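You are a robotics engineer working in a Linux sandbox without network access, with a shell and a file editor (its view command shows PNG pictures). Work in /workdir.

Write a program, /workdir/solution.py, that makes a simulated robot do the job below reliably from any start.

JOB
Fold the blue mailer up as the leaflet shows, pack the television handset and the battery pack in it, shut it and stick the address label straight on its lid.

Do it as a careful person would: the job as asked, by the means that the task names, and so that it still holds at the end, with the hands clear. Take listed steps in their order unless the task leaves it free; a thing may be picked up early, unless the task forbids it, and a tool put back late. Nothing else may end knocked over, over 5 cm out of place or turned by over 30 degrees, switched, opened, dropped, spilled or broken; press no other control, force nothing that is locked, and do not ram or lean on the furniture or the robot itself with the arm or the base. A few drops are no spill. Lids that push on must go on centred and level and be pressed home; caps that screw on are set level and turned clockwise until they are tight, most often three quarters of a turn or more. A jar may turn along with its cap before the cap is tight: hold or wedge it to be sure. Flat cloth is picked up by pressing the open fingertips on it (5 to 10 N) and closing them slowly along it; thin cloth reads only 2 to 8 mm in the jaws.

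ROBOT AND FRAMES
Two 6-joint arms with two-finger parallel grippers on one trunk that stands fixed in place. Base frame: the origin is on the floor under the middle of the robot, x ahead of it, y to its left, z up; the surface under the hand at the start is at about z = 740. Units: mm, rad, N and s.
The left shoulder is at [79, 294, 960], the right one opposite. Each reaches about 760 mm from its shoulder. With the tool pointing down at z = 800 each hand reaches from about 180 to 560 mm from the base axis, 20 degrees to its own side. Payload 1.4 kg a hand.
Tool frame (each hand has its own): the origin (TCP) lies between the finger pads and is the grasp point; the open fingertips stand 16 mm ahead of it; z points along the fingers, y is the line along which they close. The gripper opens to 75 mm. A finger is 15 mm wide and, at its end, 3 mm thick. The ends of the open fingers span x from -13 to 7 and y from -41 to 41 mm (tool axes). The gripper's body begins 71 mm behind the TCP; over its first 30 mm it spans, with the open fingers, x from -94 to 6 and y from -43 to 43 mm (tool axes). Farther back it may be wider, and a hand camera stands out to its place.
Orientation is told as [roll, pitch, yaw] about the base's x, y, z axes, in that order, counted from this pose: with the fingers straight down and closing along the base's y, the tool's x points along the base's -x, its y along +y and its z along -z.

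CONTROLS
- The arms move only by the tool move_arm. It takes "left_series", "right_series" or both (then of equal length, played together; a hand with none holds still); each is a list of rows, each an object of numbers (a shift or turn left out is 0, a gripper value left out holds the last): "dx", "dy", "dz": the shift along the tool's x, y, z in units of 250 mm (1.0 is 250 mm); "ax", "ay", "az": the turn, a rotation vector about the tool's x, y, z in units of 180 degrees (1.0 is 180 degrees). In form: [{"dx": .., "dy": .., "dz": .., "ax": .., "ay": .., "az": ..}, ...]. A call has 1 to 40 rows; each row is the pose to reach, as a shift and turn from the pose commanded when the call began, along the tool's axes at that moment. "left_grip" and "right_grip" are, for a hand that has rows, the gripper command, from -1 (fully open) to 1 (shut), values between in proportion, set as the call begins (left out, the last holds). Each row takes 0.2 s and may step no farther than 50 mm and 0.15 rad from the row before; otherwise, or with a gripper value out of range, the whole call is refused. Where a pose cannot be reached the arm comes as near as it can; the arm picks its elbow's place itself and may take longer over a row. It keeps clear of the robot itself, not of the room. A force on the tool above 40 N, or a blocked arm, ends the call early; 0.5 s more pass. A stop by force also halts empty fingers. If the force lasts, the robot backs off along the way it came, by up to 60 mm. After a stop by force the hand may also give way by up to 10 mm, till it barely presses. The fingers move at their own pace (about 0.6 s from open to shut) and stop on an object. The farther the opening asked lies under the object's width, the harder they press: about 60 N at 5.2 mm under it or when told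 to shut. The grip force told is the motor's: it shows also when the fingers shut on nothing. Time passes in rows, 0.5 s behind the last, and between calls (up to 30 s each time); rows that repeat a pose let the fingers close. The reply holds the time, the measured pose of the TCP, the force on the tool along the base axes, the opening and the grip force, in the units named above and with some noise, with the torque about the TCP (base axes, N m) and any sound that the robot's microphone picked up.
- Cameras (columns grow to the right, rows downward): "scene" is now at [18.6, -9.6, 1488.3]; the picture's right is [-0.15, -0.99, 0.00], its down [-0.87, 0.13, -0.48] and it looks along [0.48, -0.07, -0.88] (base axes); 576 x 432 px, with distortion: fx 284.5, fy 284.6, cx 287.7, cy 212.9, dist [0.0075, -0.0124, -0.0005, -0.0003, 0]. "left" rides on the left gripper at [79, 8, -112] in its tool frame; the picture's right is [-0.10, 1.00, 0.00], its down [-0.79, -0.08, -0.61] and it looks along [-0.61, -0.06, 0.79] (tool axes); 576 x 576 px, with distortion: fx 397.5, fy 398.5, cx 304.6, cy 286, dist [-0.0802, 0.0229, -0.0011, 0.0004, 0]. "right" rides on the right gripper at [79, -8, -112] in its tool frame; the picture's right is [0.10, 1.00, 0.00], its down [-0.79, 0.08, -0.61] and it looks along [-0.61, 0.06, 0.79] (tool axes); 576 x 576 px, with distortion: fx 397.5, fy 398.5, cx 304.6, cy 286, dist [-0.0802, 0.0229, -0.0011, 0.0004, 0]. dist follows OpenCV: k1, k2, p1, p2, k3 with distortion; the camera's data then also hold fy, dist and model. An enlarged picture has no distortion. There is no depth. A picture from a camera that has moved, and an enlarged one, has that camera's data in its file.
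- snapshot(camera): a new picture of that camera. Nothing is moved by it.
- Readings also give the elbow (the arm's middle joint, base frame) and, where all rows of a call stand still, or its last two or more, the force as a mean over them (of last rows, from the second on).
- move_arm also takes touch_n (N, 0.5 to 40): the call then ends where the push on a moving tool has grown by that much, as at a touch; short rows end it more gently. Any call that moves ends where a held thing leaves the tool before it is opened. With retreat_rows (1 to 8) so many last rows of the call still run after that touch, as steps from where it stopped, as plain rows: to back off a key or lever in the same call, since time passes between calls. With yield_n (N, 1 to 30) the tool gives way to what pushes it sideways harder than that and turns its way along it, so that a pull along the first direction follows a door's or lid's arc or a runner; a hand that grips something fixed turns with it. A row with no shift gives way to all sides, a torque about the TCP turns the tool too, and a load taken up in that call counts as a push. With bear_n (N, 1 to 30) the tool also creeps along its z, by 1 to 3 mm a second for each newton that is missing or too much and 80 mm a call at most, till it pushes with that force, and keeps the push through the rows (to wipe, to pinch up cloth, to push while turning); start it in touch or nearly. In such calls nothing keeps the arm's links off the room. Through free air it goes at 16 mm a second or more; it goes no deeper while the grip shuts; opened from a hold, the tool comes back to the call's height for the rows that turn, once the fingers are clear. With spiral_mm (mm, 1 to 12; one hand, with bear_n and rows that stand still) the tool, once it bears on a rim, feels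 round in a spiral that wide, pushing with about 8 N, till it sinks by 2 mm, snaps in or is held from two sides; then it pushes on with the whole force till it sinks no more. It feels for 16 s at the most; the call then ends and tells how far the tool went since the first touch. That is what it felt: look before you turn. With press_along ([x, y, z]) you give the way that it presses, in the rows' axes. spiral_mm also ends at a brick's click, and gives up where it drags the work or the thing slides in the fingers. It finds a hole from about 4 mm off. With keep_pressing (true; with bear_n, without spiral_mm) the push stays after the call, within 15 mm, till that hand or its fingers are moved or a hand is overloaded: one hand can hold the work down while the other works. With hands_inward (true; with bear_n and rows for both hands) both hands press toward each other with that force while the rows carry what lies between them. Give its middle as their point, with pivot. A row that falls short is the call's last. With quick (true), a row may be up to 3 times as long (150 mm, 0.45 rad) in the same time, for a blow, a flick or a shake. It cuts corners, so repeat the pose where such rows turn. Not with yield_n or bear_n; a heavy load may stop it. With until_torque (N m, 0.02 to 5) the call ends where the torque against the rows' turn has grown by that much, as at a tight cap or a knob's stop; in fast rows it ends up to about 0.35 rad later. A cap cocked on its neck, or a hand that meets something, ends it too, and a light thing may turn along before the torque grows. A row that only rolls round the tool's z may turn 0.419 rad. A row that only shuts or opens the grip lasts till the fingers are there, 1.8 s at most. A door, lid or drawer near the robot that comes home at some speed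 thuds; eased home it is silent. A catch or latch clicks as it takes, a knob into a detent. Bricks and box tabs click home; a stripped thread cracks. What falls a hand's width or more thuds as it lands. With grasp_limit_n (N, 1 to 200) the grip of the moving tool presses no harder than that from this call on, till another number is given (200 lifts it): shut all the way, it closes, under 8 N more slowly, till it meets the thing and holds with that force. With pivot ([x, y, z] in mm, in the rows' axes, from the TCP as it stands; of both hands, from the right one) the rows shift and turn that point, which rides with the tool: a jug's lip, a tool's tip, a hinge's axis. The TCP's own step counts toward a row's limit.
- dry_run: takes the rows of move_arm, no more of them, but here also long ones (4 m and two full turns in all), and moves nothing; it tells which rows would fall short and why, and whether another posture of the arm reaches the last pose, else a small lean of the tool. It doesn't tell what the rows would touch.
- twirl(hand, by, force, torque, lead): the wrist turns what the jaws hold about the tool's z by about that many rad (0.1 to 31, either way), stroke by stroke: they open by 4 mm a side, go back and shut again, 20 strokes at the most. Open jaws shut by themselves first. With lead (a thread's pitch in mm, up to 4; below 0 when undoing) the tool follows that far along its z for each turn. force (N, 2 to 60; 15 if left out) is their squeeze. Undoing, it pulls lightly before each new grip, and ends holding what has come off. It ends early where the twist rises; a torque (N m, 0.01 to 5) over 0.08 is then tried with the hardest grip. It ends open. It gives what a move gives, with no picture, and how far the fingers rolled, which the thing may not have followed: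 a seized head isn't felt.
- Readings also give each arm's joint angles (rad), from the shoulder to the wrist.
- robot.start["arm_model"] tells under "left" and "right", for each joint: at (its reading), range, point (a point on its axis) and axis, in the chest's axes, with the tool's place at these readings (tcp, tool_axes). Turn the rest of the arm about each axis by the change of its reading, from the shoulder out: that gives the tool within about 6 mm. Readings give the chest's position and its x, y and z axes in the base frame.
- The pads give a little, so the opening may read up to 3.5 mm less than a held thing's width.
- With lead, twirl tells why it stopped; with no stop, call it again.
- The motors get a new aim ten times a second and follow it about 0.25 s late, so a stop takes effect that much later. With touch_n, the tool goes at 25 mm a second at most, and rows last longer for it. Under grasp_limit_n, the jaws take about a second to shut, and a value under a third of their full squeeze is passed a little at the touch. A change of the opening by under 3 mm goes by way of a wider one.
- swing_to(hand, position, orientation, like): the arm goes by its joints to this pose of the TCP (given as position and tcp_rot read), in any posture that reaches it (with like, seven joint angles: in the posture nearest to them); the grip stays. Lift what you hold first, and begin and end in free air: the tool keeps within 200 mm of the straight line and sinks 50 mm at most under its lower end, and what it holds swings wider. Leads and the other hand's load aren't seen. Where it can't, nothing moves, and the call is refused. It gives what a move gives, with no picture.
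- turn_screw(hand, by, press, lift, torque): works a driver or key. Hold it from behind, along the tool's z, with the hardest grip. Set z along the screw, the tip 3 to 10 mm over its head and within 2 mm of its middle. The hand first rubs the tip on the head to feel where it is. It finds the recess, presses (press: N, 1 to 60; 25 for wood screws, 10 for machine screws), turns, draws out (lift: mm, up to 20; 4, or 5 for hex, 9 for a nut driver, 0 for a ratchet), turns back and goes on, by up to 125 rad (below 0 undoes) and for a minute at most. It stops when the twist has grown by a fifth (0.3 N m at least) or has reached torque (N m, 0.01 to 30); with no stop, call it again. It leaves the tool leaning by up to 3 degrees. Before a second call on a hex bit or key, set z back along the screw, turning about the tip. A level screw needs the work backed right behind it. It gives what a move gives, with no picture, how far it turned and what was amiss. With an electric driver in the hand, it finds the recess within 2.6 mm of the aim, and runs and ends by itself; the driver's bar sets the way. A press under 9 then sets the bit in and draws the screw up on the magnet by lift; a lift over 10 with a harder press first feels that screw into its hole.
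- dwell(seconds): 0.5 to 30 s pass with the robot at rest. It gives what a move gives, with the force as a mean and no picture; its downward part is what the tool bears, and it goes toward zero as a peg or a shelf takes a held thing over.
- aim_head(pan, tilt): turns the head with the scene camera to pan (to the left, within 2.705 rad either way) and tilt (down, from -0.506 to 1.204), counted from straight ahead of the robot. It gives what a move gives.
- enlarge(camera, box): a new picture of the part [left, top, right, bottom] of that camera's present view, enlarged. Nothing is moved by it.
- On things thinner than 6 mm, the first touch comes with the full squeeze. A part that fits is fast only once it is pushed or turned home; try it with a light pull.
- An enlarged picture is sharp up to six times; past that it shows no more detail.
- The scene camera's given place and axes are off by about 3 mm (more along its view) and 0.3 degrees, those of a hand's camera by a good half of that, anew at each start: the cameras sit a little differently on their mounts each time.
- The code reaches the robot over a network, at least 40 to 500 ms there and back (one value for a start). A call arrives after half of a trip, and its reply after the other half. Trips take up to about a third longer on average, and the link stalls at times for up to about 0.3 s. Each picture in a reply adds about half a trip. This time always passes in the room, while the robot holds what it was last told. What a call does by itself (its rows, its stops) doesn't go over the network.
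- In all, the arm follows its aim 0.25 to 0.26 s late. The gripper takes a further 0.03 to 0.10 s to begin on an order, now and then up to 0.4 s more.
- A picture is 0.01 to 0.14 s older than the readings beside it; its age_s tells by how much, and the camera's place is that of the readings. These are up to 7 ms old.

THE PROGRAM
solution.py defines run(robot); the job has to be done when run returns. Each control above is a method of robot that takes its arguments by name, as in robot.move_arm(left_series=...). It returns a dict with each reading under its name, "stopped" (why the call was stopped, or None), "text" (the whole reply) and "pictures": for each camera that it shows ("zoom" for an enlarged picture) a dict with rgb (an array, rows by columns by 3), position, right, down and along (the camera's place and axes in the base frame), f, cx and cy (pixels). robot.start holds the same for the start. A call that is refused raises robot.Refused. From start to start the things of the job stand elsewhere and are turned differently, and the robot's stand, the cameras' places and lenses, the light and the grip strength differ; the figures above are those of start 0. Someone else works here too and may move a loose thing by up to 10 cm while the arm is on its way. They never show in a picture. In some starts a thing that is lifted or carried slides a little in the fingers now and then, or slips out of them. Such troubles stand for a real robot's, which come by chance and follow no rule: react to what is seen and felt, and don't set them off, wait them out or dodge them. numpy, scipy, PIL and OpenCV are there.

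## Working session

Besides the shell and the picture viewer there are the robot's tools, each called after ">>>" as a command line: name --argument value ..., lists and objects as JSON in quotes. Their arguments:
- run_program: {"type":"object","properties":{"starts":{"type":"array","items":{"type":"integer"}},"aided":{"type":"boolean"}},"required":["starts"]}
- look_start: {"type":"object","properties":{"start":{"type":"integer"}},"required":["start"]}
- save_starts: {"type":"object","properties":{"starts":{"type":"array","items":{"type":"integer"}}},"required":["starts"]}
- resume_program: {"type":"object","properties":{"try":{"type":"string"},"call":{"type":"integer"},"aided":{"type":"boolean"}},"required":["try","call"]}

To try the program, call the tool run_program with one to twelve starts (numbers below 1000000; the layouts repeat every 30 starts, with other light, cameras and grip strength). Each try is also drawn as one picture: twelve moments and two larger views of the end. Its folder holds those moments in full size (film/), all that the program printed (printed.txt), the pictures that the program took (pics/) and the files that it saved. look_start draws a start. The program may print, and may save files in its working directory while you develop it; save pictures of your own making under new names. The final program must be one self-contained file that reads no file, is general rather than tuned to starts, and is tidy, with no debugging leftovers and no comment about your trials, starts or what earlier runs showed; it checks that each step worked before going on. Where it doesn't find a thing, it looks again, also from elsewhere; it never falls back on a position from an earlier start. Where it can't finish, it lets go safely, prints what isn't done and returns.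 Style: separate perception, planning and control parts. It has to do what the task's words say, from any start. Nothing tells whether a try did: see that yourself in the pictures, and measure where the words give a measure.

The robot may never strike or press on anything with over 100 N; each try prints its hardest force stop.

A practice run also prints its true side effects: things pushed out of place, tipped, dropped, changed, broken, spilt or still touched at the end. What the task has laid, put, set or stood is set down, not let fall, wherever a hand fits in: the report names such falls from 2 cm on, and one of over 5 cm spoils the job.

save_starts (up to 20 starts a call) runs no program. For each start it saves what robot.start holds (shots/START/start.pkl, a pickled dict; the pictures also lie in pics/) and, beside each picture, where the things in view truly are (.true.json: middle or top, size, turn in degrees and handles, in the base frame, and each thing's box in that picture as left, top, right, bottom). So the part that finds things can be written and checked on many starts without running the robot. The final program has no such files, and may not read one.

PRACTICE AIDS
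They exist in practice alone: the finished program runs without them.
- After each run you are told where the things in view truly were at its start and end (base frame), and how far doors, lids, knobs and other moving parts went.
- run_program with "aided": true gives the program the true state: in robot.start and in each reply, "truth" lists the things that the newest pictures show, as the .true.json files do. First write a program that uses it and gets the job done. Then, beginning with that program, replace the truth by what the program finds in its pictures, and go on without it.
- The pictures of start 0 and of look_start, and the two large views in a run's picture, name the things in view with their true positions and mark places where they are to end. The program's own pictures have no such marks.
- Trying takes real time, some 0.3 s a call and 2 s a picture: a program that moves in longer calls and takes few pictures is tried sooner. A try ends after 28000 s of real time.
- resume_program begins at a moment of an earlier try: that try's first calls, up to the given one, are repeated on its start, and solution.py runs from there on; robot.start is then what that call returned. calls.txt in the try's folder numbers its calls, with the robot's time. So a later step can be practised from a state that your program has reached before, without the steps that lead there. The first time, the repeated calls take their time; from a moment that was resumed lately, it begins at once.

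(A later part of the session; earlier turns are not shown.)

```bash
cd /workdir && wc -l src/*.py dev/*.py && cat src/a_geometry.py src/c_planning.py
```

```text
   203 src/a_geometry.py
   263 src/b_perception.py
   137 src/b_things.py
   301 src/c_planning.py
   243 src/d_control.py
   112 src/e_job.py
   214 src/f_walls.py
    12 dev/a1.py
    39 dev/a2.py
    29 dev/a3.py
    20 dev/a4.py
    13 dev/a5.py
    15 dev/aided.py
    25 dev/blank.py
     8 dev/build.py
    56 dev/clear.py
    92 dev/ctl.py
   111 dev/dev.py
    19 dev/e1.py
    44 dev/e10.py
    32 dev/e11.py
    23 dev/e12.py
    17 dev/e2.py
    20 dev/e3.py
    26 dev/e4.py
    27 dev/e5.py
    25 dev/e6.py
    24 dev/e7.py
    22 dev/e8.py
    23 dev/e9.py
    23 dev/fit_hull.py
    50 dev/fit_hull2.py
    51 dev/h.py
    25 dev/kin.py
    88 dev/lib.py
    23 dev/oracle.py
    11 dev/r1.py
    12 dev/r2.py
    15 dev/r3.py
    25 dev/r4.py
    11 dev/r5.py
    21 dev/r6.py
    23 dev/r7.py
     6 dev/r8.py
    15 dev/sheet.py
   169 dev/sim.py
     8 dev/sub.py
    19 dev/util.py
     6 dev/zs.py
  2796 total
"""Fold the blue mailer, pack the handset and the battery pack, shut it and label it.

Lengths are in mm, forces in N and angles in degrees unless a name says otherwise.
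The mailer's frame has u along its long side (to the right when the lid points away
from the robot), v toward the lid and w up from the table.
"""
import re
from collections import namedtuple
from copy import copy
from dataclasses import dataclass, field, replace

import cv2
import numpy as np
from scipy import ndimage, sparse
from scipy.optimize import least_squares
from scipy.sparse.csgraph import dijkstra
from scipy.spatial.transform import Rotation


class Setback(Exception):
    """A step did not work; it may be tried again."""


class Slip(Setback):
    """What the fingers held has left them."""


# ======================================================================================
# Geometry: frames, the mailer's panels and the arms
# ======================================================================================

TABLE = 740.0
CARD = 2.2
LEFT, RIGHT = -1, 1
SIDES = (RIGHT, LEFT)
HAND_NAME = {LEFT: "left", RIGHT: "right"}
U, V, UP = np.eye(3)
TOOL_DOWN = np.diag([-1.0, 1.0, -1.0])


def vec(*values):
    return np.array(values, float)


def unit(v):
    return v / np.linalg.norm(v, axis=-1, keepdims=True)


def rotation(rotvec):
    """Rotation matrix of a rotation vector in rad."""
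    angle = np.sqrt(np.dot(rotvec, rotvec))
    if angle < 1e-12:
        return np.eye(3)
    x, y, z = np.asarray(rotvec) / angle
    cross = np.array([[0, -z, y], [z, 0, -x], [-y, x, 0]])
    return np.eye(3) + np.sin(angle) * cross + (1 - np.cos(angle)) * cross @ cross


def rotvec(matrix):
    return Rotation.from_matrix(matrix).as_rotvec()


def turn(axis, degrees):
    return rotation(np.radians(degrees) * axis)


def cos(degrees):
    return np.cos(np.radians(degrees))


def sin(degrees):
    return np.sin(np.radians(degrees))


def wrap(degrees, period=360.0):
    return (degrees + period / 2) % period - period / 2


@dataclass
class Place:
    """Where a thing lies on the table."""
    x: float
    y: float
    yaw: float

    @property
    def axes(self):
        return turn(UP, self.yaw)

    @property
    def origin(self):
        return vec(self.x, self.y, TABLE)

    def world(self, points):
        return np.asarray(points, float) @ self.axes.T + self.origin

    def local(self, points):
        return (points - self.origin) @ self.axes

    def distance(self, other):
        return np.hypot(self.x - other.x, self.y - other.y)


Panel = namedtuple("Panel", "parent hinge axis outline")


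def _panels():
    """The blank's panels, parents first, with their outlines as it lies flat."""
    panels = {}

    def add(name, parent, hinge, axis, outline):
        flat = np.array([(u, v, CARD / 2) for u, v in outline], float)
        if np.cross(flat, np.roll(flat, -1, 0))[:, 2].sum() < 0:
            flat = flat[::-1]
        panels[name] = Panel(parent, vec(*hinge, CARD / 2), axis, flat)

    def across(half):
        return half + [(-u, v) for u, v in half[::-1]]

    def along(side, half):
        return [(side * u, v) for u, v in half + [(u, -v) for u, v in half[::-1]]]

    add("base", None, (0, 0), U, across([(98.3, -54), (98.3, 54)]))
    add("front", "base", (0, -54), -U, across([(95, -54), (95, -114.5), (10.3, -114.5)]))
    add("back", "base", (0, 54), U, across([(95, 54), (95, 115.2)]))
    add("lid", "back", (0, 115.2), U, across([(87, 115.2), (87, 220)]))
    corner = [(62 + 20 * cos(a), 253.3 + 20 * sin(a)) for a in (0, 30, 60, 90)]
    add("flap", "lid", (0, 220), U, across([(82, 220)] + corner))
    ear = [(95, 56.8), (141.5, 56.8), (144.2, 59.5), (144.2, 97), (119.5, 110.5), (95, 112.3)]
    wing = [(87, 117.3), (97, 119.5), (107, 124.5), (117, 133), (126, 143.5), (133, 153.5),
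            (138.5, 163), (138.5, 194), (87, 211.5)]
    for s in SIDES:
        add(("front ear", s), "front", (95 * s, 0), -s * V, [(s * u, -v) for u, v in ear])
        add(("back ear", s), "back", (95 * s, 0), -s * V, [(s * u, v) for u, v in ear])
        add(("wing", s), "lid", (87 * s, 0), -s * V, [(s * u, v) for u, v in wing])
        add(("outer", s), "base", (98.3 * s, 0), -s * V, along(s, [(98.3, 55), (159.3, 55)]))
        add(("top", s), ("outer", s), (159.3 * s, 0), -s * V, along(s, [(159.3, 52), (166, 51.6)]))
        add(("inner", s), ("top", s), (166 * s, 0), -s * V, along(s, [(166, 51.6), (224.5, 48.3)]))
    return panels


PANELS = _panels()


def panel_frames(angles):
    """For each panel the rotation and shift that take its flat points to the folded ones."""
    frames = {"base": (np.eye(3), np.zeros(3))}
    for name, panel in PANELS.items():
        if panel.parent is not None:
            axes, shift = frames[panel.parent]
            fold = turn(panel.axis, angles.get(name, 0.0))
            frames[name] = axes @ fold, shift + axes @ (panel.hinge - fold @ panel.hinge)
    return frames


def folded(angles, name, point):
    """Where a point (u, v, w) of the flat blank, on the given panel, is after folding."""
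    axes, shift = panel_frames(angles)[name]
    return axes @ np.asarray(point, float) + shift


class Arm:
    """Kinematics of one arm's six moving joints (rad), from the robot's own model."""
    MOVING = [0, 1, 3, 4, 5, 6]

    def __init__(self, model, chest):
        self.home = np.array(model["at"])[self.MOVING]
        self.low, self.high = np.array(model["range"])[self.MOVING].T
        self.points = np.array(model["point"])[self.MOVING] + chest
        self.axes = unit(np.array(model["axis"])[self.MOVING])
        self.tcp = np.array(model["tcp"]) + chest
        self.tool = Rotation.from_matrix(np.array(model["tool_axes"]).T).as_matrix()

    def chain(self, q):
        """The TCP, the tool's axes, and a point on each joint's axis with that axis."""
        total, shift, points, axes = np.eye(3), np.zeros(3), [], []
        for point, axis, angle in zip(self.points, self.axes, q - self.home):
            points.append(total @ point + shift)
            axes.append(total @ axis)
            step = rotation(axis * angle)
            shift = shift + total @ (point - step @ point)
            total = total @ step
        return total @ self.tcp + shift, total @ self.tool, np.array(points), np.array(axes)

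    def pose(self, q):
        return self.chain(q)[:2]

    def jacobian(self, q, at):
        tcp, tool, points, axes = self.chain(q)
        return np.vstack([np.cross(axes, tcp + tool @ at - points).T, axes.T])

    def solve(self, tcp, tool, q):
        """The joint angles near q that reach a pose, and what is left of the error."""
        weights = vec(1, 1, 1, 200, 200, 200)
        for _ in range(40):
            now, now_tool, points, axes = self.chain(q)
            error = np.r_[tcp - now, rotvec(tool @ now_tool.T)] * weights
            if np.abs(error).max() < 0.03:
                break
            jacobian = np.vstack([np.cross(axes, now - points).T, axes.T]) * weights[:, None]
            step = np.linalg.solve(jacobian.T @ jacobian + 25 * np.eye(6), jacobian.T @ error)
            q = np.clip(q + step * min(1, 0.5 / np.abs(step).max()), self.low, self.high)
        return q, np.abs(error).max()


# ======================================================================================
# Planning: where the fingers go to fold, pack and label
# ======================================================================================

TIP = vec(1, 0, 16)         # the end of the shut fingers in the tool's frame
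OPEN = 75.0
CREASE_GIVES = 15.0         # the angle from which a fresh crease keeps some of its fold
CREASE_MOMENT = 1.1         # N mm for each mm of a crease, once it gives
FRONT_EDGE = vec(-26, -114.5)
FLAT_PLACE = Place(300, 70, -90)    # where the flat blank is clear of the trunk and the leaflet
WORK_PLACE = Place(415, 70, -90)    # where the mailer is folded once its lid is off the table
WALL_STOP = 139.0           # how far a wall folds before its ears meet the card


@dataclass
class Way:
    """A pose of the tool, told by where its point `at` is, and the push it exerts there."""
    point: np.ndarray
    axes: np.ndarray
    force: np.ndarray = field(default_factory=lambda: np.zeros(3))
    at: np.ndarray = field(default_factory=TIP.copy)
    rows: int = 1

    @property
    def tcp(self):
        return self.point - self.axes @ self.at

    def moved(self, shift=0.0, force=(0, 0, 0), rows=1):
        return Way(self.point + shift, self.axes, vec(*force), self.at, rows)

    def toward(self, other, share):
        point = self.tcp + self.axes @ other.at
        return Way(point + (other.point - point) * share,
                   self.axes @ rotation(rotvec(self.axes.T @ other.axes) * share),
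                   self.force + (other.force - self.force) * share, other.at)


def tool(camera, lean=0.0, toward=None):
    """Tool axes with the camera on the given side and the fingers leaning `toward`."""
    camera = unit(camera)
    axes = np.column_stack([camera, np.cross(-UP, camera), -UP])
    return turn(unit(np.cross(-UP, camera if toward is None else toward)), lean) @ axes


def leading(axes, direction):
    """The point of the shut fingers' end that is foremost in a direction."""
    x, y, _ = direction @ axes
    return TIP + vec(7 * np.tanh(6 * x), 3 * np.tanh(6 * y), 0)


def crease_length(name):
    panel = PANELS[name]
    on_hinge = np.abs((panel.outline - panel.hinge) @ np.cross(panel.axis, UP)) < 0.5
    return np.ptp(panel.outline[on_hinge] @ panel.axis)


def lever_of(name, point):
    """How far a point (u, v) of a panel is from the panel's crease."""
    panel = PANELS[name]
    return abs((vec(*point, 0) - panel.hinge) @ np.cross(panel.axis, UP))


def rest_after(angle):
    """The angle to which a crease springs back after a brief fold."""
    return 0.55 * (angle - CREASE_GIVES)


def crease_moment(name, angle, rest):
    """What a crease pushes back with (N mm): a spring up to its farthest fold, then it gives."""
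    farthest = CREASE_GIVES + max(rest / 0.55, rest)
    share = np.clip((angle - rest) / (farthest - rest), 0, 1)
    return crease_length(name) * share * CREASE_MOMENT


@dataclass
class Mailer:
    place: Place
    angles: dict

    def way(self, point, axes, force=(0, 0, 0), at=TIP, rows=1):
        """A way given in the mailer's frame."""
        frame = self.place.axes
        return Way(self.place.world(point), frame @ axes, frame @ vec(*force), vec(*at), rows)

    def bent(self, changes):
        return Mailer(self.place, {**self.angles, **changes})

    def slope(self, name, edge):
        """How far a panel's free edge has risen from the table, as an angle."""
        rise = folded(self.angles, name, (*edge, 0))[2] / lever_of(name, edge)
        return np.degrees(np.arcsin(np.clip(rise, 0, 1)))

    def push(self, name, point, angle, axes, load=1.0, clear=0.0, at=None):
        """The fingers on the outside of a panel (`clear` mm off it), folding it to an angle."""
        frame, shift = panel_frames({**self.angles, name: angle})[name]
        flat = vec(*point, -clear)
        force = load * crease_moment(name, angle, self.angles[name]) / lever_of(name, point)
        normal = frame @ UP
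        return self.way(frame @ flat + shift, axes, normal * force,
                        leading(axes, normal) if at is None else at)

    def push_edge(self, name, edge, angle, axes, thrust, overlap=0.0, gap=0.0, load=1.0):
        """A finger's back on a panel's free edge, thrusting it toward its crease as it rises.

        The finger reaches `overlap` mm past the edge; once the panel leans away from the finger,
        it is the tip that pushes, on the panel's face.
        """
        frame = panel_frames({**self.angles, name: angle})[name][0]
        flat_inward = np.cross(PANELS[name].axis, UP)
        inward, normal = frame @ flat_inward, frame @ UP
        ahead = np.sign(flat_inward @ axes[:, 1])
        tip = leading(axes, flat_inward) + vec(0, ahead * gap / 2, 0)
        shaft = unit(vec(0, ahead * 0.19, -1))
        if normal @ axes @ shaft < 0:
            return self.push(name, edge + flat_inward[:2] * overlap, angle, axes, load, at=tip)
        way = self.push(name, edge, angle, axes, load, at=tip + shaft * overlap)
        thrust *= min(normal @ axes @ shaft * 2, 1)
        return way.moved(force=way.force + self.place.axes @ inward * thrust)


def heading(degrees):
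    return vec(cos(degrees), sin(degrees), 0)


def between(first, last, step=14.0):
    """Even steps after the first value, up to the last."""
    return np.linspace(first, last, int(np.ceil(abs(last - first) / step)) + 1)[1:]


def prying(mailer, name, edge, slope, axes):
    """A finger that raises a panel by its edge; an inner wall bends at three creases."""
    mailer, thrust = mailer.bent({name: 0.0}), np.interp(slope, (25, 54), (9.5, 3))
    if name[0] == "inner":
        outer = np.interp(slope, (20, 54), (0, 12))
        slope = (slope - outer) / 2
        mailer = mailer.bent({("outer", name[1]): outer, ("top", name[1]): slope})
    return mailer.push_edge(name, edge, slope, axes, thrust)


def holding(mailer, side):
    """A hand that holds the base down, leaning in over its own side wall."""
    u, lean = (38, 30) if mailer.angles["outer", side] > 60 else (45, 33)
    return mailer.way((u * side, 0, CARD), tool(side * U, lean, -side * U), -18 * UP)


def resisting(holder, way):
    """A holding hand that takes up its share of the other hand's push."""
    return holder.moved(force=holder.force - 0.55 * way.force * (1, 1, 0))


def on_wing(mailer, wall, lid=0.0, load=1.0):
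    """The right fingers shut on the right wing, holding the back wall and the lid at two angles."""
    wing = np.interp(wall, (0, 70), (48, 20))
    frame, shift = panel_frames({"back": wall, "lid": lid, ("wing", RIGHT): wing})["wing", RIGHT]
    axes = frame @ turn(UP, 8) @ tool(-V, 90, -U)
    tip = frame @ vec(109, 176, CARD / 2) + shift
    moment = crease_moment("back", wall, mailer.angles["back"]) + 1
    force = (moment + 0.7 * crease_moment("lid", -lid, -mailer.angles["lid"])) / 61
    line = folded({"back": wall}, "back", (tip[0], 54 + moment / force, CARD / 2))
    return mailer.way(line, axes, force * load * turn(U, wall) @ UP, TIP + (line - tip) @ axes)


def tipping(mailer, angle):
    """The right fingers on the lid, tipping the blank back about its back crease."""
    point = folded(mailer.angles, "lid", (35, 165, CARD))
    return mailer.way(V * 54 + turn(U, -angle) @ (point - V * 54), tool(U, 30, V))


def at_front_wall(angle):
    """The axes of the left hand at the front wall: it leans outward, and over as the wall folds."""
    share = np.interp(angle, (55, 110), (0, 1))
    return turn(U, 29 + 10 * share) @ turn(V, -22) @ tool(heading(184 - 18 * share))


def behind_front_wall(mailer, angle, load=1.0):
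    """The left fingers behind the front wall as it folds."""
    thrust, overlap = load * np.interp(angle, (45, 70), (5, 0)), np.interp(angle, (40, 80), (15, 20))
    return mailer.push_edge("front", FRONT_EDGE, angle, at_front_wall(angle), thrust, overlap, load=load)


def behind_ear(mailer, side, angle, load=1.0, clear=0.0):
    """The fingers under the lid's wing, pushing a back ear forward; its wall gives a little."""
    ear = ("back ear", side)
    wall = np.interp(angle - mailer.angles[ear], (0, 20), (mailer.angles["back"], 93))
    return mailer.bent({"back": wall}).push(ear, (side * 133, 76), angle, tool(-V, 58, -side * U), load, clear)


def on_ear(mailer, wall, side, angle):
    """The fingers shut on an ear from above, holding it at an angle and its wall near upright."""
    back, lean, upright = (1, 32, 88) if wall == "back" else (-1, 0, 85)
    stand = np.interp(angle, (20, 100), (mailer.angles[wall], upright))
    frame, shift = panel_frames({wall: stand, (wall + " ear", side): angle})[wall + " ear", side]
    camera, ahead = side * back * U, -back * V
    axes = turn(UP, -side * back * lean) @ np.column_stack([camera, np.cross(ahead, camera), ahead])
    return mailer.way(frame @ vec(side * (127 - 2 * back), back * 83, CARD / 2) + shift, frame @ axes)


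def at_side_wall(side, forward=4.0, inward=4.0):
    return turn(V, inward * side) @ tool(-V, forward, V)


# Strokes that roll a side wall: the opening, and for each way the inner fingertip's u and w,
# the hand's lean and the push's u and w.
WEDGE = (0, ((196, 54, 18, -3, 0), (188, 40, 38, -2.5, 0), (175, 21, 43, -2.5, 0), (161, 12, 43, -3, 0)))
LIFT = (0, ((150, 28, 40, -1.5, 1.5), (132, 44, 35, -2, 1), (103, 52, 28, -3, 0), (99, 73, 25, -2, 0)))
STRADDLE = (56, ((110, 105, 25, 0, 0), (96, 84, 25, 0, 0)))
TUCK = ((56, ((74, 74, 25, -1, -2), (50, 66, 25, -2, -2))), (50, ((52, 53, 10, -1, -3),)),
        (45, ((55, 40, 3, 0, -2),)), (34, ((66, 28, 0, 0, -2),)), (20, ((80, 25, 0, 0, -2),)))


def rolling(mailer, side, stroke):
    gap, ways = stroke
    return [mailer.way((side * u, 0, w), at_side_wall(side, np.interp(u, (111, 186), (13, 4)), lean),
                       (side * out, 0, up), TIP + vec(0, side * (gap / 2 + 1), 0), 3)
            for u, w, lean, out, up in ways]


def pinching(mailer, side, height, push, rows=5):
    """The fingers on both faces of a rolled side wall, pushing down."""
    return mailer.way((95 * side, -4, height), at_side_wall(side, 13, 0), -push * UP, rows=rows)


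def route(start, goal, hindrance, low, cell):
    """Places through which the flat blank slides to a goal over the least hindrance."""
    radius, yaws = int(310 / cell), goal.yaw + np.arange(0, 360, 10.0)
    padded = np.pad(hindrance.astype(np.float32), radius)
    x, y = (low[i] + cell * np.arange(hindrance.shape[i]) for i in range(2))
    rows, columns = (x > 245) & (x < 485), (y > -205) & (y < 155)
    toll = 1 + np.array([cv2.matchTemplate(padded, cv2.dilate(
        blank_mask(yaw, cell, radius), np.ones((3, 3))).astype(np.float32), cv2.TM_CCORR
    )[rows][:, columns] for yaw in yaws]).clip(0)
    nodes = np.stack(np.meshgrid(yaws, x[rows], y[columns], indexing="ij"), -1).reshape(-1, 3)
    index = np.arange(toll.size).reshape(toll.shape)
    graph = sparse.csr_matrix((toll.size, toll.size))
    for step in list(np.ndindex(3, 3, 3))[:13]:
        step = np.array(step) - 1
        a, b = (grid[:, 1:-1, 1:-1].ravel() for grid in (index, np.roll(index, step, (0, 1, 2))))
        cost = np.linalg.norm(step * (2.5, 1, 1)) * (toll.ravel()[a] + toll.ravel()[b])
        graph += sparse.csr_matrix((cost, (a, b)), graph.shape)
    inner = index[:, 1:-1, 1:-1].ravel()
    first, last = (inner[(np.abs(wrap(nodes[inner, 0] - p.yaw))
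                          + np.abs(nodes[inner, 1:] - (p.x, p.y)).sum(1)).argmin()]
                   for p in (start, goal))
    toward, path = dijkstra(graph, False, last, True)[1], [first]
    while path[-1] != last:
        path.append(toward[path[-1]])
    places = [start] + [Place(*nodes[i, [1, 2, 0]]) for i in path[2:-1:2]] + [goal]
    turns = np.unwrap([place.yaw for place in places], period=360)
    return [replace(place, yaw=yaw) for place, yaw in zip(places, turns)]


def dragging(side, spot):
    """The axes of a hand that presses on a spot: it leans away from the other and from afar."""
    far = np.interp(spot[0], (270, 450), (-0.3, 1))
    return tool(-side * V, 16 + 8 * max(far, 0), unit(side * V + far * U))


def drag_points(path):
    """Two points of the blank that stay side by side and within reach along a path."""
    middle = Place(max(p.x for p in path), path[0].y, (path[0].yaw + path[-1].yaw) / 2)
    nearer = np.clip(middle.x - 420, 0, 35)
    inside = cv2.erode(blank_mask(0, 1.0, 300), np.ones((27, 27)))
    points = {}
    for side in SIDES:
        trials = [middle.axes.T @ vec(-nearer, -y * side, CARD) for y in range(135, 60, -5)]
        points[side] = next((p for p in trials if inside[int(p[0]) + 300, int(p[1]) + 300]),
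                            trials[-1])
    return points


def viewing(point, target):
    """A way at a point from which the hand's camera has the target in view."""
    away = (point - target) * (1, 1, 0) - vec(90, 0, 0)
    pitch = np.degrees(np.arctan2(np.linalg.norm(away), point[2] - target[2] + 128))
    return Way(point, tool(away, np.clip(pitch - 38, 0, 25), -unit(away)))


def first_stations(place):
    """Pairs of poses from which both hands see the blank, wherever it lies."""
    return [{side: viewing(vec(x, -y * side, TABLE + height), place.world(V * 60))
             for side in SIDES} for x, y, height in ((390, 230, 130), (300, 130, 120), (250, 240, 190))]


def working_stations():
    """Pairs of poses like those of the folding, from which the hands see the blank."""
    mailer = Mailer(replace(WORK_PLACE, x=WORK_PLACE.x - 50), {})

    def poses(side):
        out = side * U
        return [mailer.way((150 * side, 0, 110), tool(out - 0.2 * V, 10, -out)),
                mailer.way((130 * side, -20, 120), tool(-0.8 * out - 0.6 * V, 35)),
                mailer.way((100 * side, -60, 110), tool(-V, 40, -out)),
                mailer.way((110 * side, -90, 120), tool(0.5 * out - V, 20, V - 0.5 * out))]
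    return [dict(zip(SIDES, pair)) for pair in zip(*map(poses, SIDES))]


def watching(mailer, side):
    """A pose beside the mailer from which the hand's camera sees all of it."""
    return mailer.way((230 * side, -40, 130), tool(-V, 50, -side * U))
```

```bash
cd /workdir && cat src/d_control.py src/e_job.py
```

```text
# ======================================================================================
# Control: the two hands
# ======================================================================================

STIFFNESS = vec(80, 80, 80, 10, 10, 10) * 1000      # of the joints, N mm / rad
FRICTION = vec(350, 1050, 950, 70, 70, 70)          # of the joints, N mm
MOST_BEND = vec(142, 0.43)                          # mm, rad: beyond it an arm counts as blocked
MOST_ROWS = 40

TRUNK = vec(153, 851)                               # front and top of the trunk's plate
HULL = np.array([(87, 0, -122, 32), (0, 0, 0, 26), (0, 0, -40, 45), (-44, 0, -110, 50),
                 (-44, 0, -166, 50)] + [(x, y, -80, 29) for x in (-81, -5) for y in (-50, 50)])

Row = namedtuple("Row", "tcp axes goal drift way")


def apart(a, b):
    """Distance and angle (rad) between two poses."""
    return np.linalg.norm(a.tcp - b.tcp), np.linalg.norm(rotvec(a.axes.T @ b.axes))


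def blend(a, b, share):
    """A row part of the way from one row to the next."""
    twist = rotvec(a.axes.T @ b.axes)
    return b._replace(tcp=a.tcp + (b.tcp - a.tcp) * share, axes=a.axes @ rotation(twist * share))


def trunk_gap(tcp, axes):
    """The room between the trunk and balls that enclose the hand."""
    out = (tcp + HULL[:, :3] @ axes.T)[:, ::2] - TRUNK
    return (np.linalg.norm(out.clip(0), axis=1) + out.max(1).clip(None, 0) - HULL[:, 3]).min()


class Hand:
    """One arm: what it reads, how far off that reading is, and what it was last told."""

    def __init__(self, side, start):
        self.side, self.name = side, HAND_NAME[side]
        self.arm = Arm(start["arm_model"][self.name], vec(*start["chest position"]))
        self.offset = np.zeros(6)
        self.sag = np.zeros(6)
        self.astray = False
        self.read(start)
        self.resync()

    def read(self, reply):
        self.read_tcp = vec(*reply[self.name + "_position"])
        self.read_axes = (Rotation.from_euler("xyz", reply[self.name + "_tcp_rot"]).as_matrix()
                          @ TOOL_DOWN)
        joints = vec(*reply[self.name + "_joint angles"])[Arm.MOVING]
        self.joints = self.arm.solve(self.read_tcp, self.read_axes, joints)[0]
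        self.force = vec(*reply[self.name + "_wrist_force"])
        self.gap = reply[self.name + "_finger_gap"]

    def pose(self):
        return self.arm.pose(self.joints + self.offset)

    def point(self, at=TIP):
        tcp, axes = self.pose()
        return tcp + axes @ at

    @property
    def way(self):
        return self.told.way

    def push(self):
        """The force that the fingers exert, judged by how far the joints are deflected."""
        command = self.arm.solve(self.told.tcp, self.told.axes, self.joints)[0]
        torque = STIFFNESS * (command - self.joints - self.sag) - FRICTION * self.told.drift
        levers = self.arm.jacobian(self.joints + self.offset, self.way.at)[:3].T
        return np.linalg.lstsq(levers / FRICTION[:, None], torque / FRICTION, rcond=None)[0]

    def resync(self):
        """After a stop the arm's aim is where it stands."""
        way = Way(self.point(), self.pose()[1])
        self.told = Row(self.read_tcp, self.read_axes, self.joints, np.zeros(6), way)

    def fall_short(self, rows, short):
        """A call ended between two rows: the arm's aim is known only roughly."""
        share = np.clip(1 - short / max(apart(*rows)[0], 0.1), 0, 1)
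        self.told, self.astray = blend(*rows, share), True

    def recalibrate(self, offset):
        self.offset = offset
        tcp, axes = self.arm.pose(self.told.goal + offset)
        self.told = self.told._replace(way=Way(tcp + axes @ TIP, axes))

    def learn_sag(self):
        self.sag = np.clip(self.sag + 0.6 * (self.told.goal - self.joints), -0.03, 0.03)

    def plan(self, ways):
        """Commands that make the soft joints follow the ways and push as they say."""
        goal, drift, rows = self.told.goal, self.told.drift, []
        low, high = self.arm.low + 0.02, self.arm.high - 0.02
        for way in ways:
            true, error = self.arm.solve(way.tcp, way.axes, goal + self.offset)
            if error > 6:
                raise Setback(f"the {self.name} hand does not reach {way.point.round()}")
            drift = np.clip(drift + (true - self.offset - goal) / 0.004, -1, 1)
            goal = true - self.offset
            jacobian = self.arm.jacobian(true, way.at)
            bend = jacobian[:3].T @ way.force / STIFFNESS
            strain = np.linalg.norm((jacobian @ bend).reshape(2, 3), axis=1) / MOST_BEND
            command = goal + self.sag + bend / max(*strain, 1) + FRICTION * drift / STIFFNESS
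            rows.append(Row(*self.arm.pose(np.clip(command, low, high)), goal, drift, way))
        return rows

    def series(self, rows):
        tcp, axes = self.told.tcp, self.told.axes
        steps = [np.r_[axes.T @ (row.tcp - tcp) / 250, rotvec(axes.T @ row.axes) / np.pi]
                 for row in rows]
        return [dict(zip(("dx", "dy", "dz", "ax", "ay", "az"), step.tolist())) for step in steps]


class Body:
    """Moves both hands along ways given in the base frame."""

    def __init__(self, robot):
        self.robot = robot
        self.hands = {side: Hand(side, robot.start) for side in SIDES}
        self.clicks = 0

    def call(self, name, **arguments):
        reply = getattr(self.robot, name)(**arguments)
        if "left_position" in reply:
            for hand in self.hands.values():
                hand.read(reply)
        self.clicks += "".join(re.findall(r"heard:.*", reply["text"])).count("click")
        trace(self, name, reply)  # DEV
        return reply

    def wait(self, seconds):
        self.call("dwell", seconds=seconds)

    def go(self, ways, gaps=None, step=30.0, free=False, **options):
        """Play the ways of one or both hands together; `free` says that they end in free air."""
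        gaps = gaps or {}
        ways = {**{side: [self.hands[side].way] for side in gaps}, **ways}
        rows = self._rows(self._interpolated(ways, step))
        check_rows(self, rows)  # DEV
        grips = {HAND_NAME[side] + "_grip": 1 - 2 * gap / OPEN for side, gap in gaps.items()}
        most = MOST_ROWS
        most = DEV.pop("chunk", most)  # DEV
        for first in range(0, len(next(iter(rows.values()))), most):
            part = {side: rows[side][first:first + most] for side in rows}
            series = {HAND_NAME[s] + "_series": self.hands[s].series(part[s]) for s in part}
            before = {side: self.hands[side].told for side in part}
            for side in part:
                self.hands[side].told = part[side][-1]
            reply = self.call("move_arm", **series, **grips, **options)
            if reply["stopped"]:
                for hand in self.hands.values():
                    hand.resync()
                raise (Slip if "left the tool" in reply["stopped"] else Setback)(reply["stopped"])
            short = re.search(r"out of reach.*?\(row (\d+):.*?short by ([\d.]+) mm", reply["text"])
            if short:
                index = int(short[1]) - 1
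                for side in part:
                    self.hands[side].fall_short(([before[side]] + part[side])[index:index + 2],
                                                float(short[2]))
                if first + index < len(rows[side]) - 3:
                    raise Setback("a hand could not follow its way")
        if free:
            for side in rows:
                self.settle(self.hands[side])

    def insist(self, ways, gaps=None, **options):
        """Go on to the ends of the ways even if card that lay between the fingers gives way."""
        for _ in range(4):
            try:
                return self.go(ways, gaps, **options)
            except Slip:
                ways = {side: track[-1:] for side, track in ways.items()}

    def settle(self, hand):
        """In free air: restore the arm's aim if a row fell short, else learn how it sags."""
        if hand.astray:
            angles = Rotation.from_matrix(hand.told.axes @ TOOL_DOWN).as_euler("xyz")
            try:
                self.call("swing_to", hand=hand.name, position=hand.told.tcp.tolist(),
                          orientation=angles.tolist(), like=np.insert(hand.joints, 2, 0).tolist())
            except self.robot.Refused as refusal:
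                raise Setback(f"the {hand.name} hand does not reach its place") from refusal
            hand.astray = False
        else:
            hand.learn_sag()

    def _interpolated(self, ways, step):
        legs = max(map(len, ways.values()))
        tracks = {side: [self.hands[side].way] + track + track[-1:] * (legs - len(track))
                  for side, track in ways.items()}
        fine = {side: [] for side in ways}
        for leg in range(legs):
            pairs = {side: track[leg:leg + 2] for side, track in tracks.items()}
            count = 1
            for a, b in pairs.values():
                shift, angle = apart(a, b)
                count = max(count, b.rows if b is not a else 1, shift / step, angle / 0.12,
                            np.linalg.norm(a.force - b.force) / 5)
            count = int(np.ceil(count))
            for side, (a, b) in pairs.items():
                fine[side] += [a.toward(b, (i + 1) / count) for i in range(count)]
        return fine

    def _rows(self, ways):
        plans = {side: self.hands[side].plan(track) for side, track in ways.items()}
        rows = {side: [self.hands[side].told] for side in plans}
        for targets in zip(*plans.values()):
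            strides = [apart(rows[side][-1], row) for side, row in zip(plans, targets)]
            count = int(np.ceil(max(max(shift / 48, angle / 0.145, 1) for shift, angle in strides)))
            for side, row in zip(plans, targets):
                last = rows[side][-1]
                rows[side] += [blend(last, row, (i + 1) / count) for i in range(count)]
        return {side: track[1:] + track[-1:] for side, track in rows.items()}


class Eyes:
    """Takes pictures, with the cameras' poses corrected."""

    def __init__(self, body):
        self.body = body
        pictures = body.robot.start["pictures"]
        self.calibration = Calibration(body.hands, pictures)
        self.overview = Picture(pictures["scene"])

    def scene(self, points=None):
        """The head's view, enlarged to the given points."""
        if points is None:
            data = self.body.call("snapshot", camera="scene")["pictures"]["scene"]
            self.overview = Picture(data)
        else:
            pixels, size = self.overview.project(points), self.overview.size
            low = np.clip(pixels.min(0) - 10, 0, size - 40)
            high = np.clip(pixels.max(0) + 10, low + 40, size)
            box = np.r_[low, high].round().astype(int).tolist()
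            data = self.body.call("enlarge", camera="scene", box=box)["pictures"]["zoom"]
        return self.calibration.picture(Calibration.SCENE, data)

    def hand(self, side):
        name = HAND_NAME[side]
        return self.calibration.picture(side, self.body.call("snapshot", camera=name)["pictures"][name])


# ======================================================================================
# The job
# ======================================================================================

class Job:
    def __init__(self, robot):
        self.body = Body(robot)
        self.hands = self.body.hands
        self.go = self.body.go
        self.eyes = Eyes(self.body)
        self.mailer = None

    # ---- moves that all steps share ----

    @staticmethod
    def parking(side):
        return Way(vec(250, -330 * side, 985), TOOL_DOWN)

    def park(self, sides=SIDES, gaps=None):
        self.go({side: [self.parking(side)] for side in sides}, gaps, step=45, free=True)

    def withdraw(self):
        """Take both hands to where their cameras see the whole mailer."""
        self.go({side: [watching(self.mailer, side)] for side in SIDES}, step=45, free=True)

    def overhead(self, side, way, height=110.0):
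        """A way above another one, drawn in toward the shoulder to stay within reach."""
        rise = max(TABLE + height - way.point[2], 0)
        inward = unit((self.parking(side).point - way.point) * (1, 1, 0))
        return way.moved(UP * rise + inward * max(rise - 60, 0) * 0.6)

    def reach(self, ways, gaps=None):
        """Bring hands from above to ways that lie in free air."""
        tracks = {side: [self.overhead(side, way), self.overhead(side, way, 75), way]
                  for side, way in ways.items()}
        self.go(tracks, gaps, step=45, free=True)

    def bear(self, ways, force=None):
        """Set the fingers down softly from just above their ways and press."""
        self.go({side: [way.moved(UP * 3, rows=2), way.moved(force=-UP * 2, rows=4),
                        way.moved(force=-UP * 4, rows=2), way.moved(force=-UP * force) if force else way]
                 for side, way in ways.items()})

    def lift_off(self, sides, height=50.0):
        """Take the load off the fingers where they stand, and raise them."""
        tracks = {}
        for side in sides:
            way = self.hands[side].way
            way = replace(way, point=self.hands[side].point(way.at))
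            tracks[side] = [way.moved(force=UP * way.force[2] / 2), way.moved(UP * 4, rows=2),
                            way.moved(UP * height)]
        self.go(tracks)

    def crease(self, side):
        """Hold a fold, easing the push as the crease gives."""
        way = self.hands[side].way
        self.go({side: [way.moved(force=0.84 * way.force, rows=30)]})
        self.body.wait(6)

    def pry(self, side, name, edge, axes, holder, top):
        """Raise a flat panel by friction on its edge, and keep the finger behind it."""
        inward = self.mailer.place.axes @ np.cross(PANELS[name].axis, UP)
        ways = [replace(prying(self.mailer, name, edge, slope, axes), rows=2)
                for slope in (0, 0, *between(0, top, 6))]
        outside = ways[0].moved(-9 * inward - UP)
        holder = holder.moved(force=-20 * UP)
        self.reach({side: outside.moved(UP * 14), -side: holder.moved(UP * 14)},
                   dict.fromkeys(SIDES, 0))
        self.bear({-side: holder})
        for _ in range(4):
            self.bear({side: outside}, 4)
            self.go({side: [ways[0].moved(force=ways[0].force - 4 * UP, rows=9)],
                     -side: [resisting(holder, ways[0])]})
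            DEV["chunk"] = DEV.get("pry chunk", 40)  # DEV
            self.go({side: ways, -side: [resisting(holder, way) for way in ways]})
            if self.hands[side].push() @ inward > 1.0:
                return
            self.go({side: [ways[-1].moved(-20 * inward), outside.moved(20 * UP)], -side: [holder]})
        raise Setback("an edge of the card keeps slipping off the finger")

    # ---- finding the blank and calibrating the hands ----

    def find_blank(self):
        """The flat blank's place and the picture that shows it."""
        coarse = match_blank(self.eyes.scene())
        if coarse is None:
            raise Setback("the flat blank is not in view")
        picture = self.eyes.scene(coarse.world(RIM_POINTS))
        place = fit_blank(picture, coarse)
        if place is None:
            raise Setback("the blank's outline does not fit")
        self.mailer = Mailer(place, dict.fromkeys(PANELS, 0.0))
        DEV["place"] = place  # DEV
        return picture

    def calibrate(self, stations):
        pictures, place = [], self.mailer.place
        for ways in stations:
            self.go({side: [way] for side, way in ways.items()}, step=45, free=True)
            pictures += [(side, self.eyes.hand(side)) for side in ways]
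        self.park()
        pictures.append((Calibration.SCENE, self.eyes.scene(place.world(RIM_POINTS))))
        after = fit_blank(pictures[-1][1], place)
        if after is None or after.distance(place) > 3 or abs(after.yaw - place.yaw) > 1:
            raise Setback("the blank was moved during the calibration")
        calibration = self.eyes.calibration
        counts = calibration.learn(after, pictures)
        self.mailer.place = Place(*calibration.places[-1])
        if min(counts[side] for side in SIDES) < 2:
            raise Setback("a hand's camera did not see enough of the blank")
```

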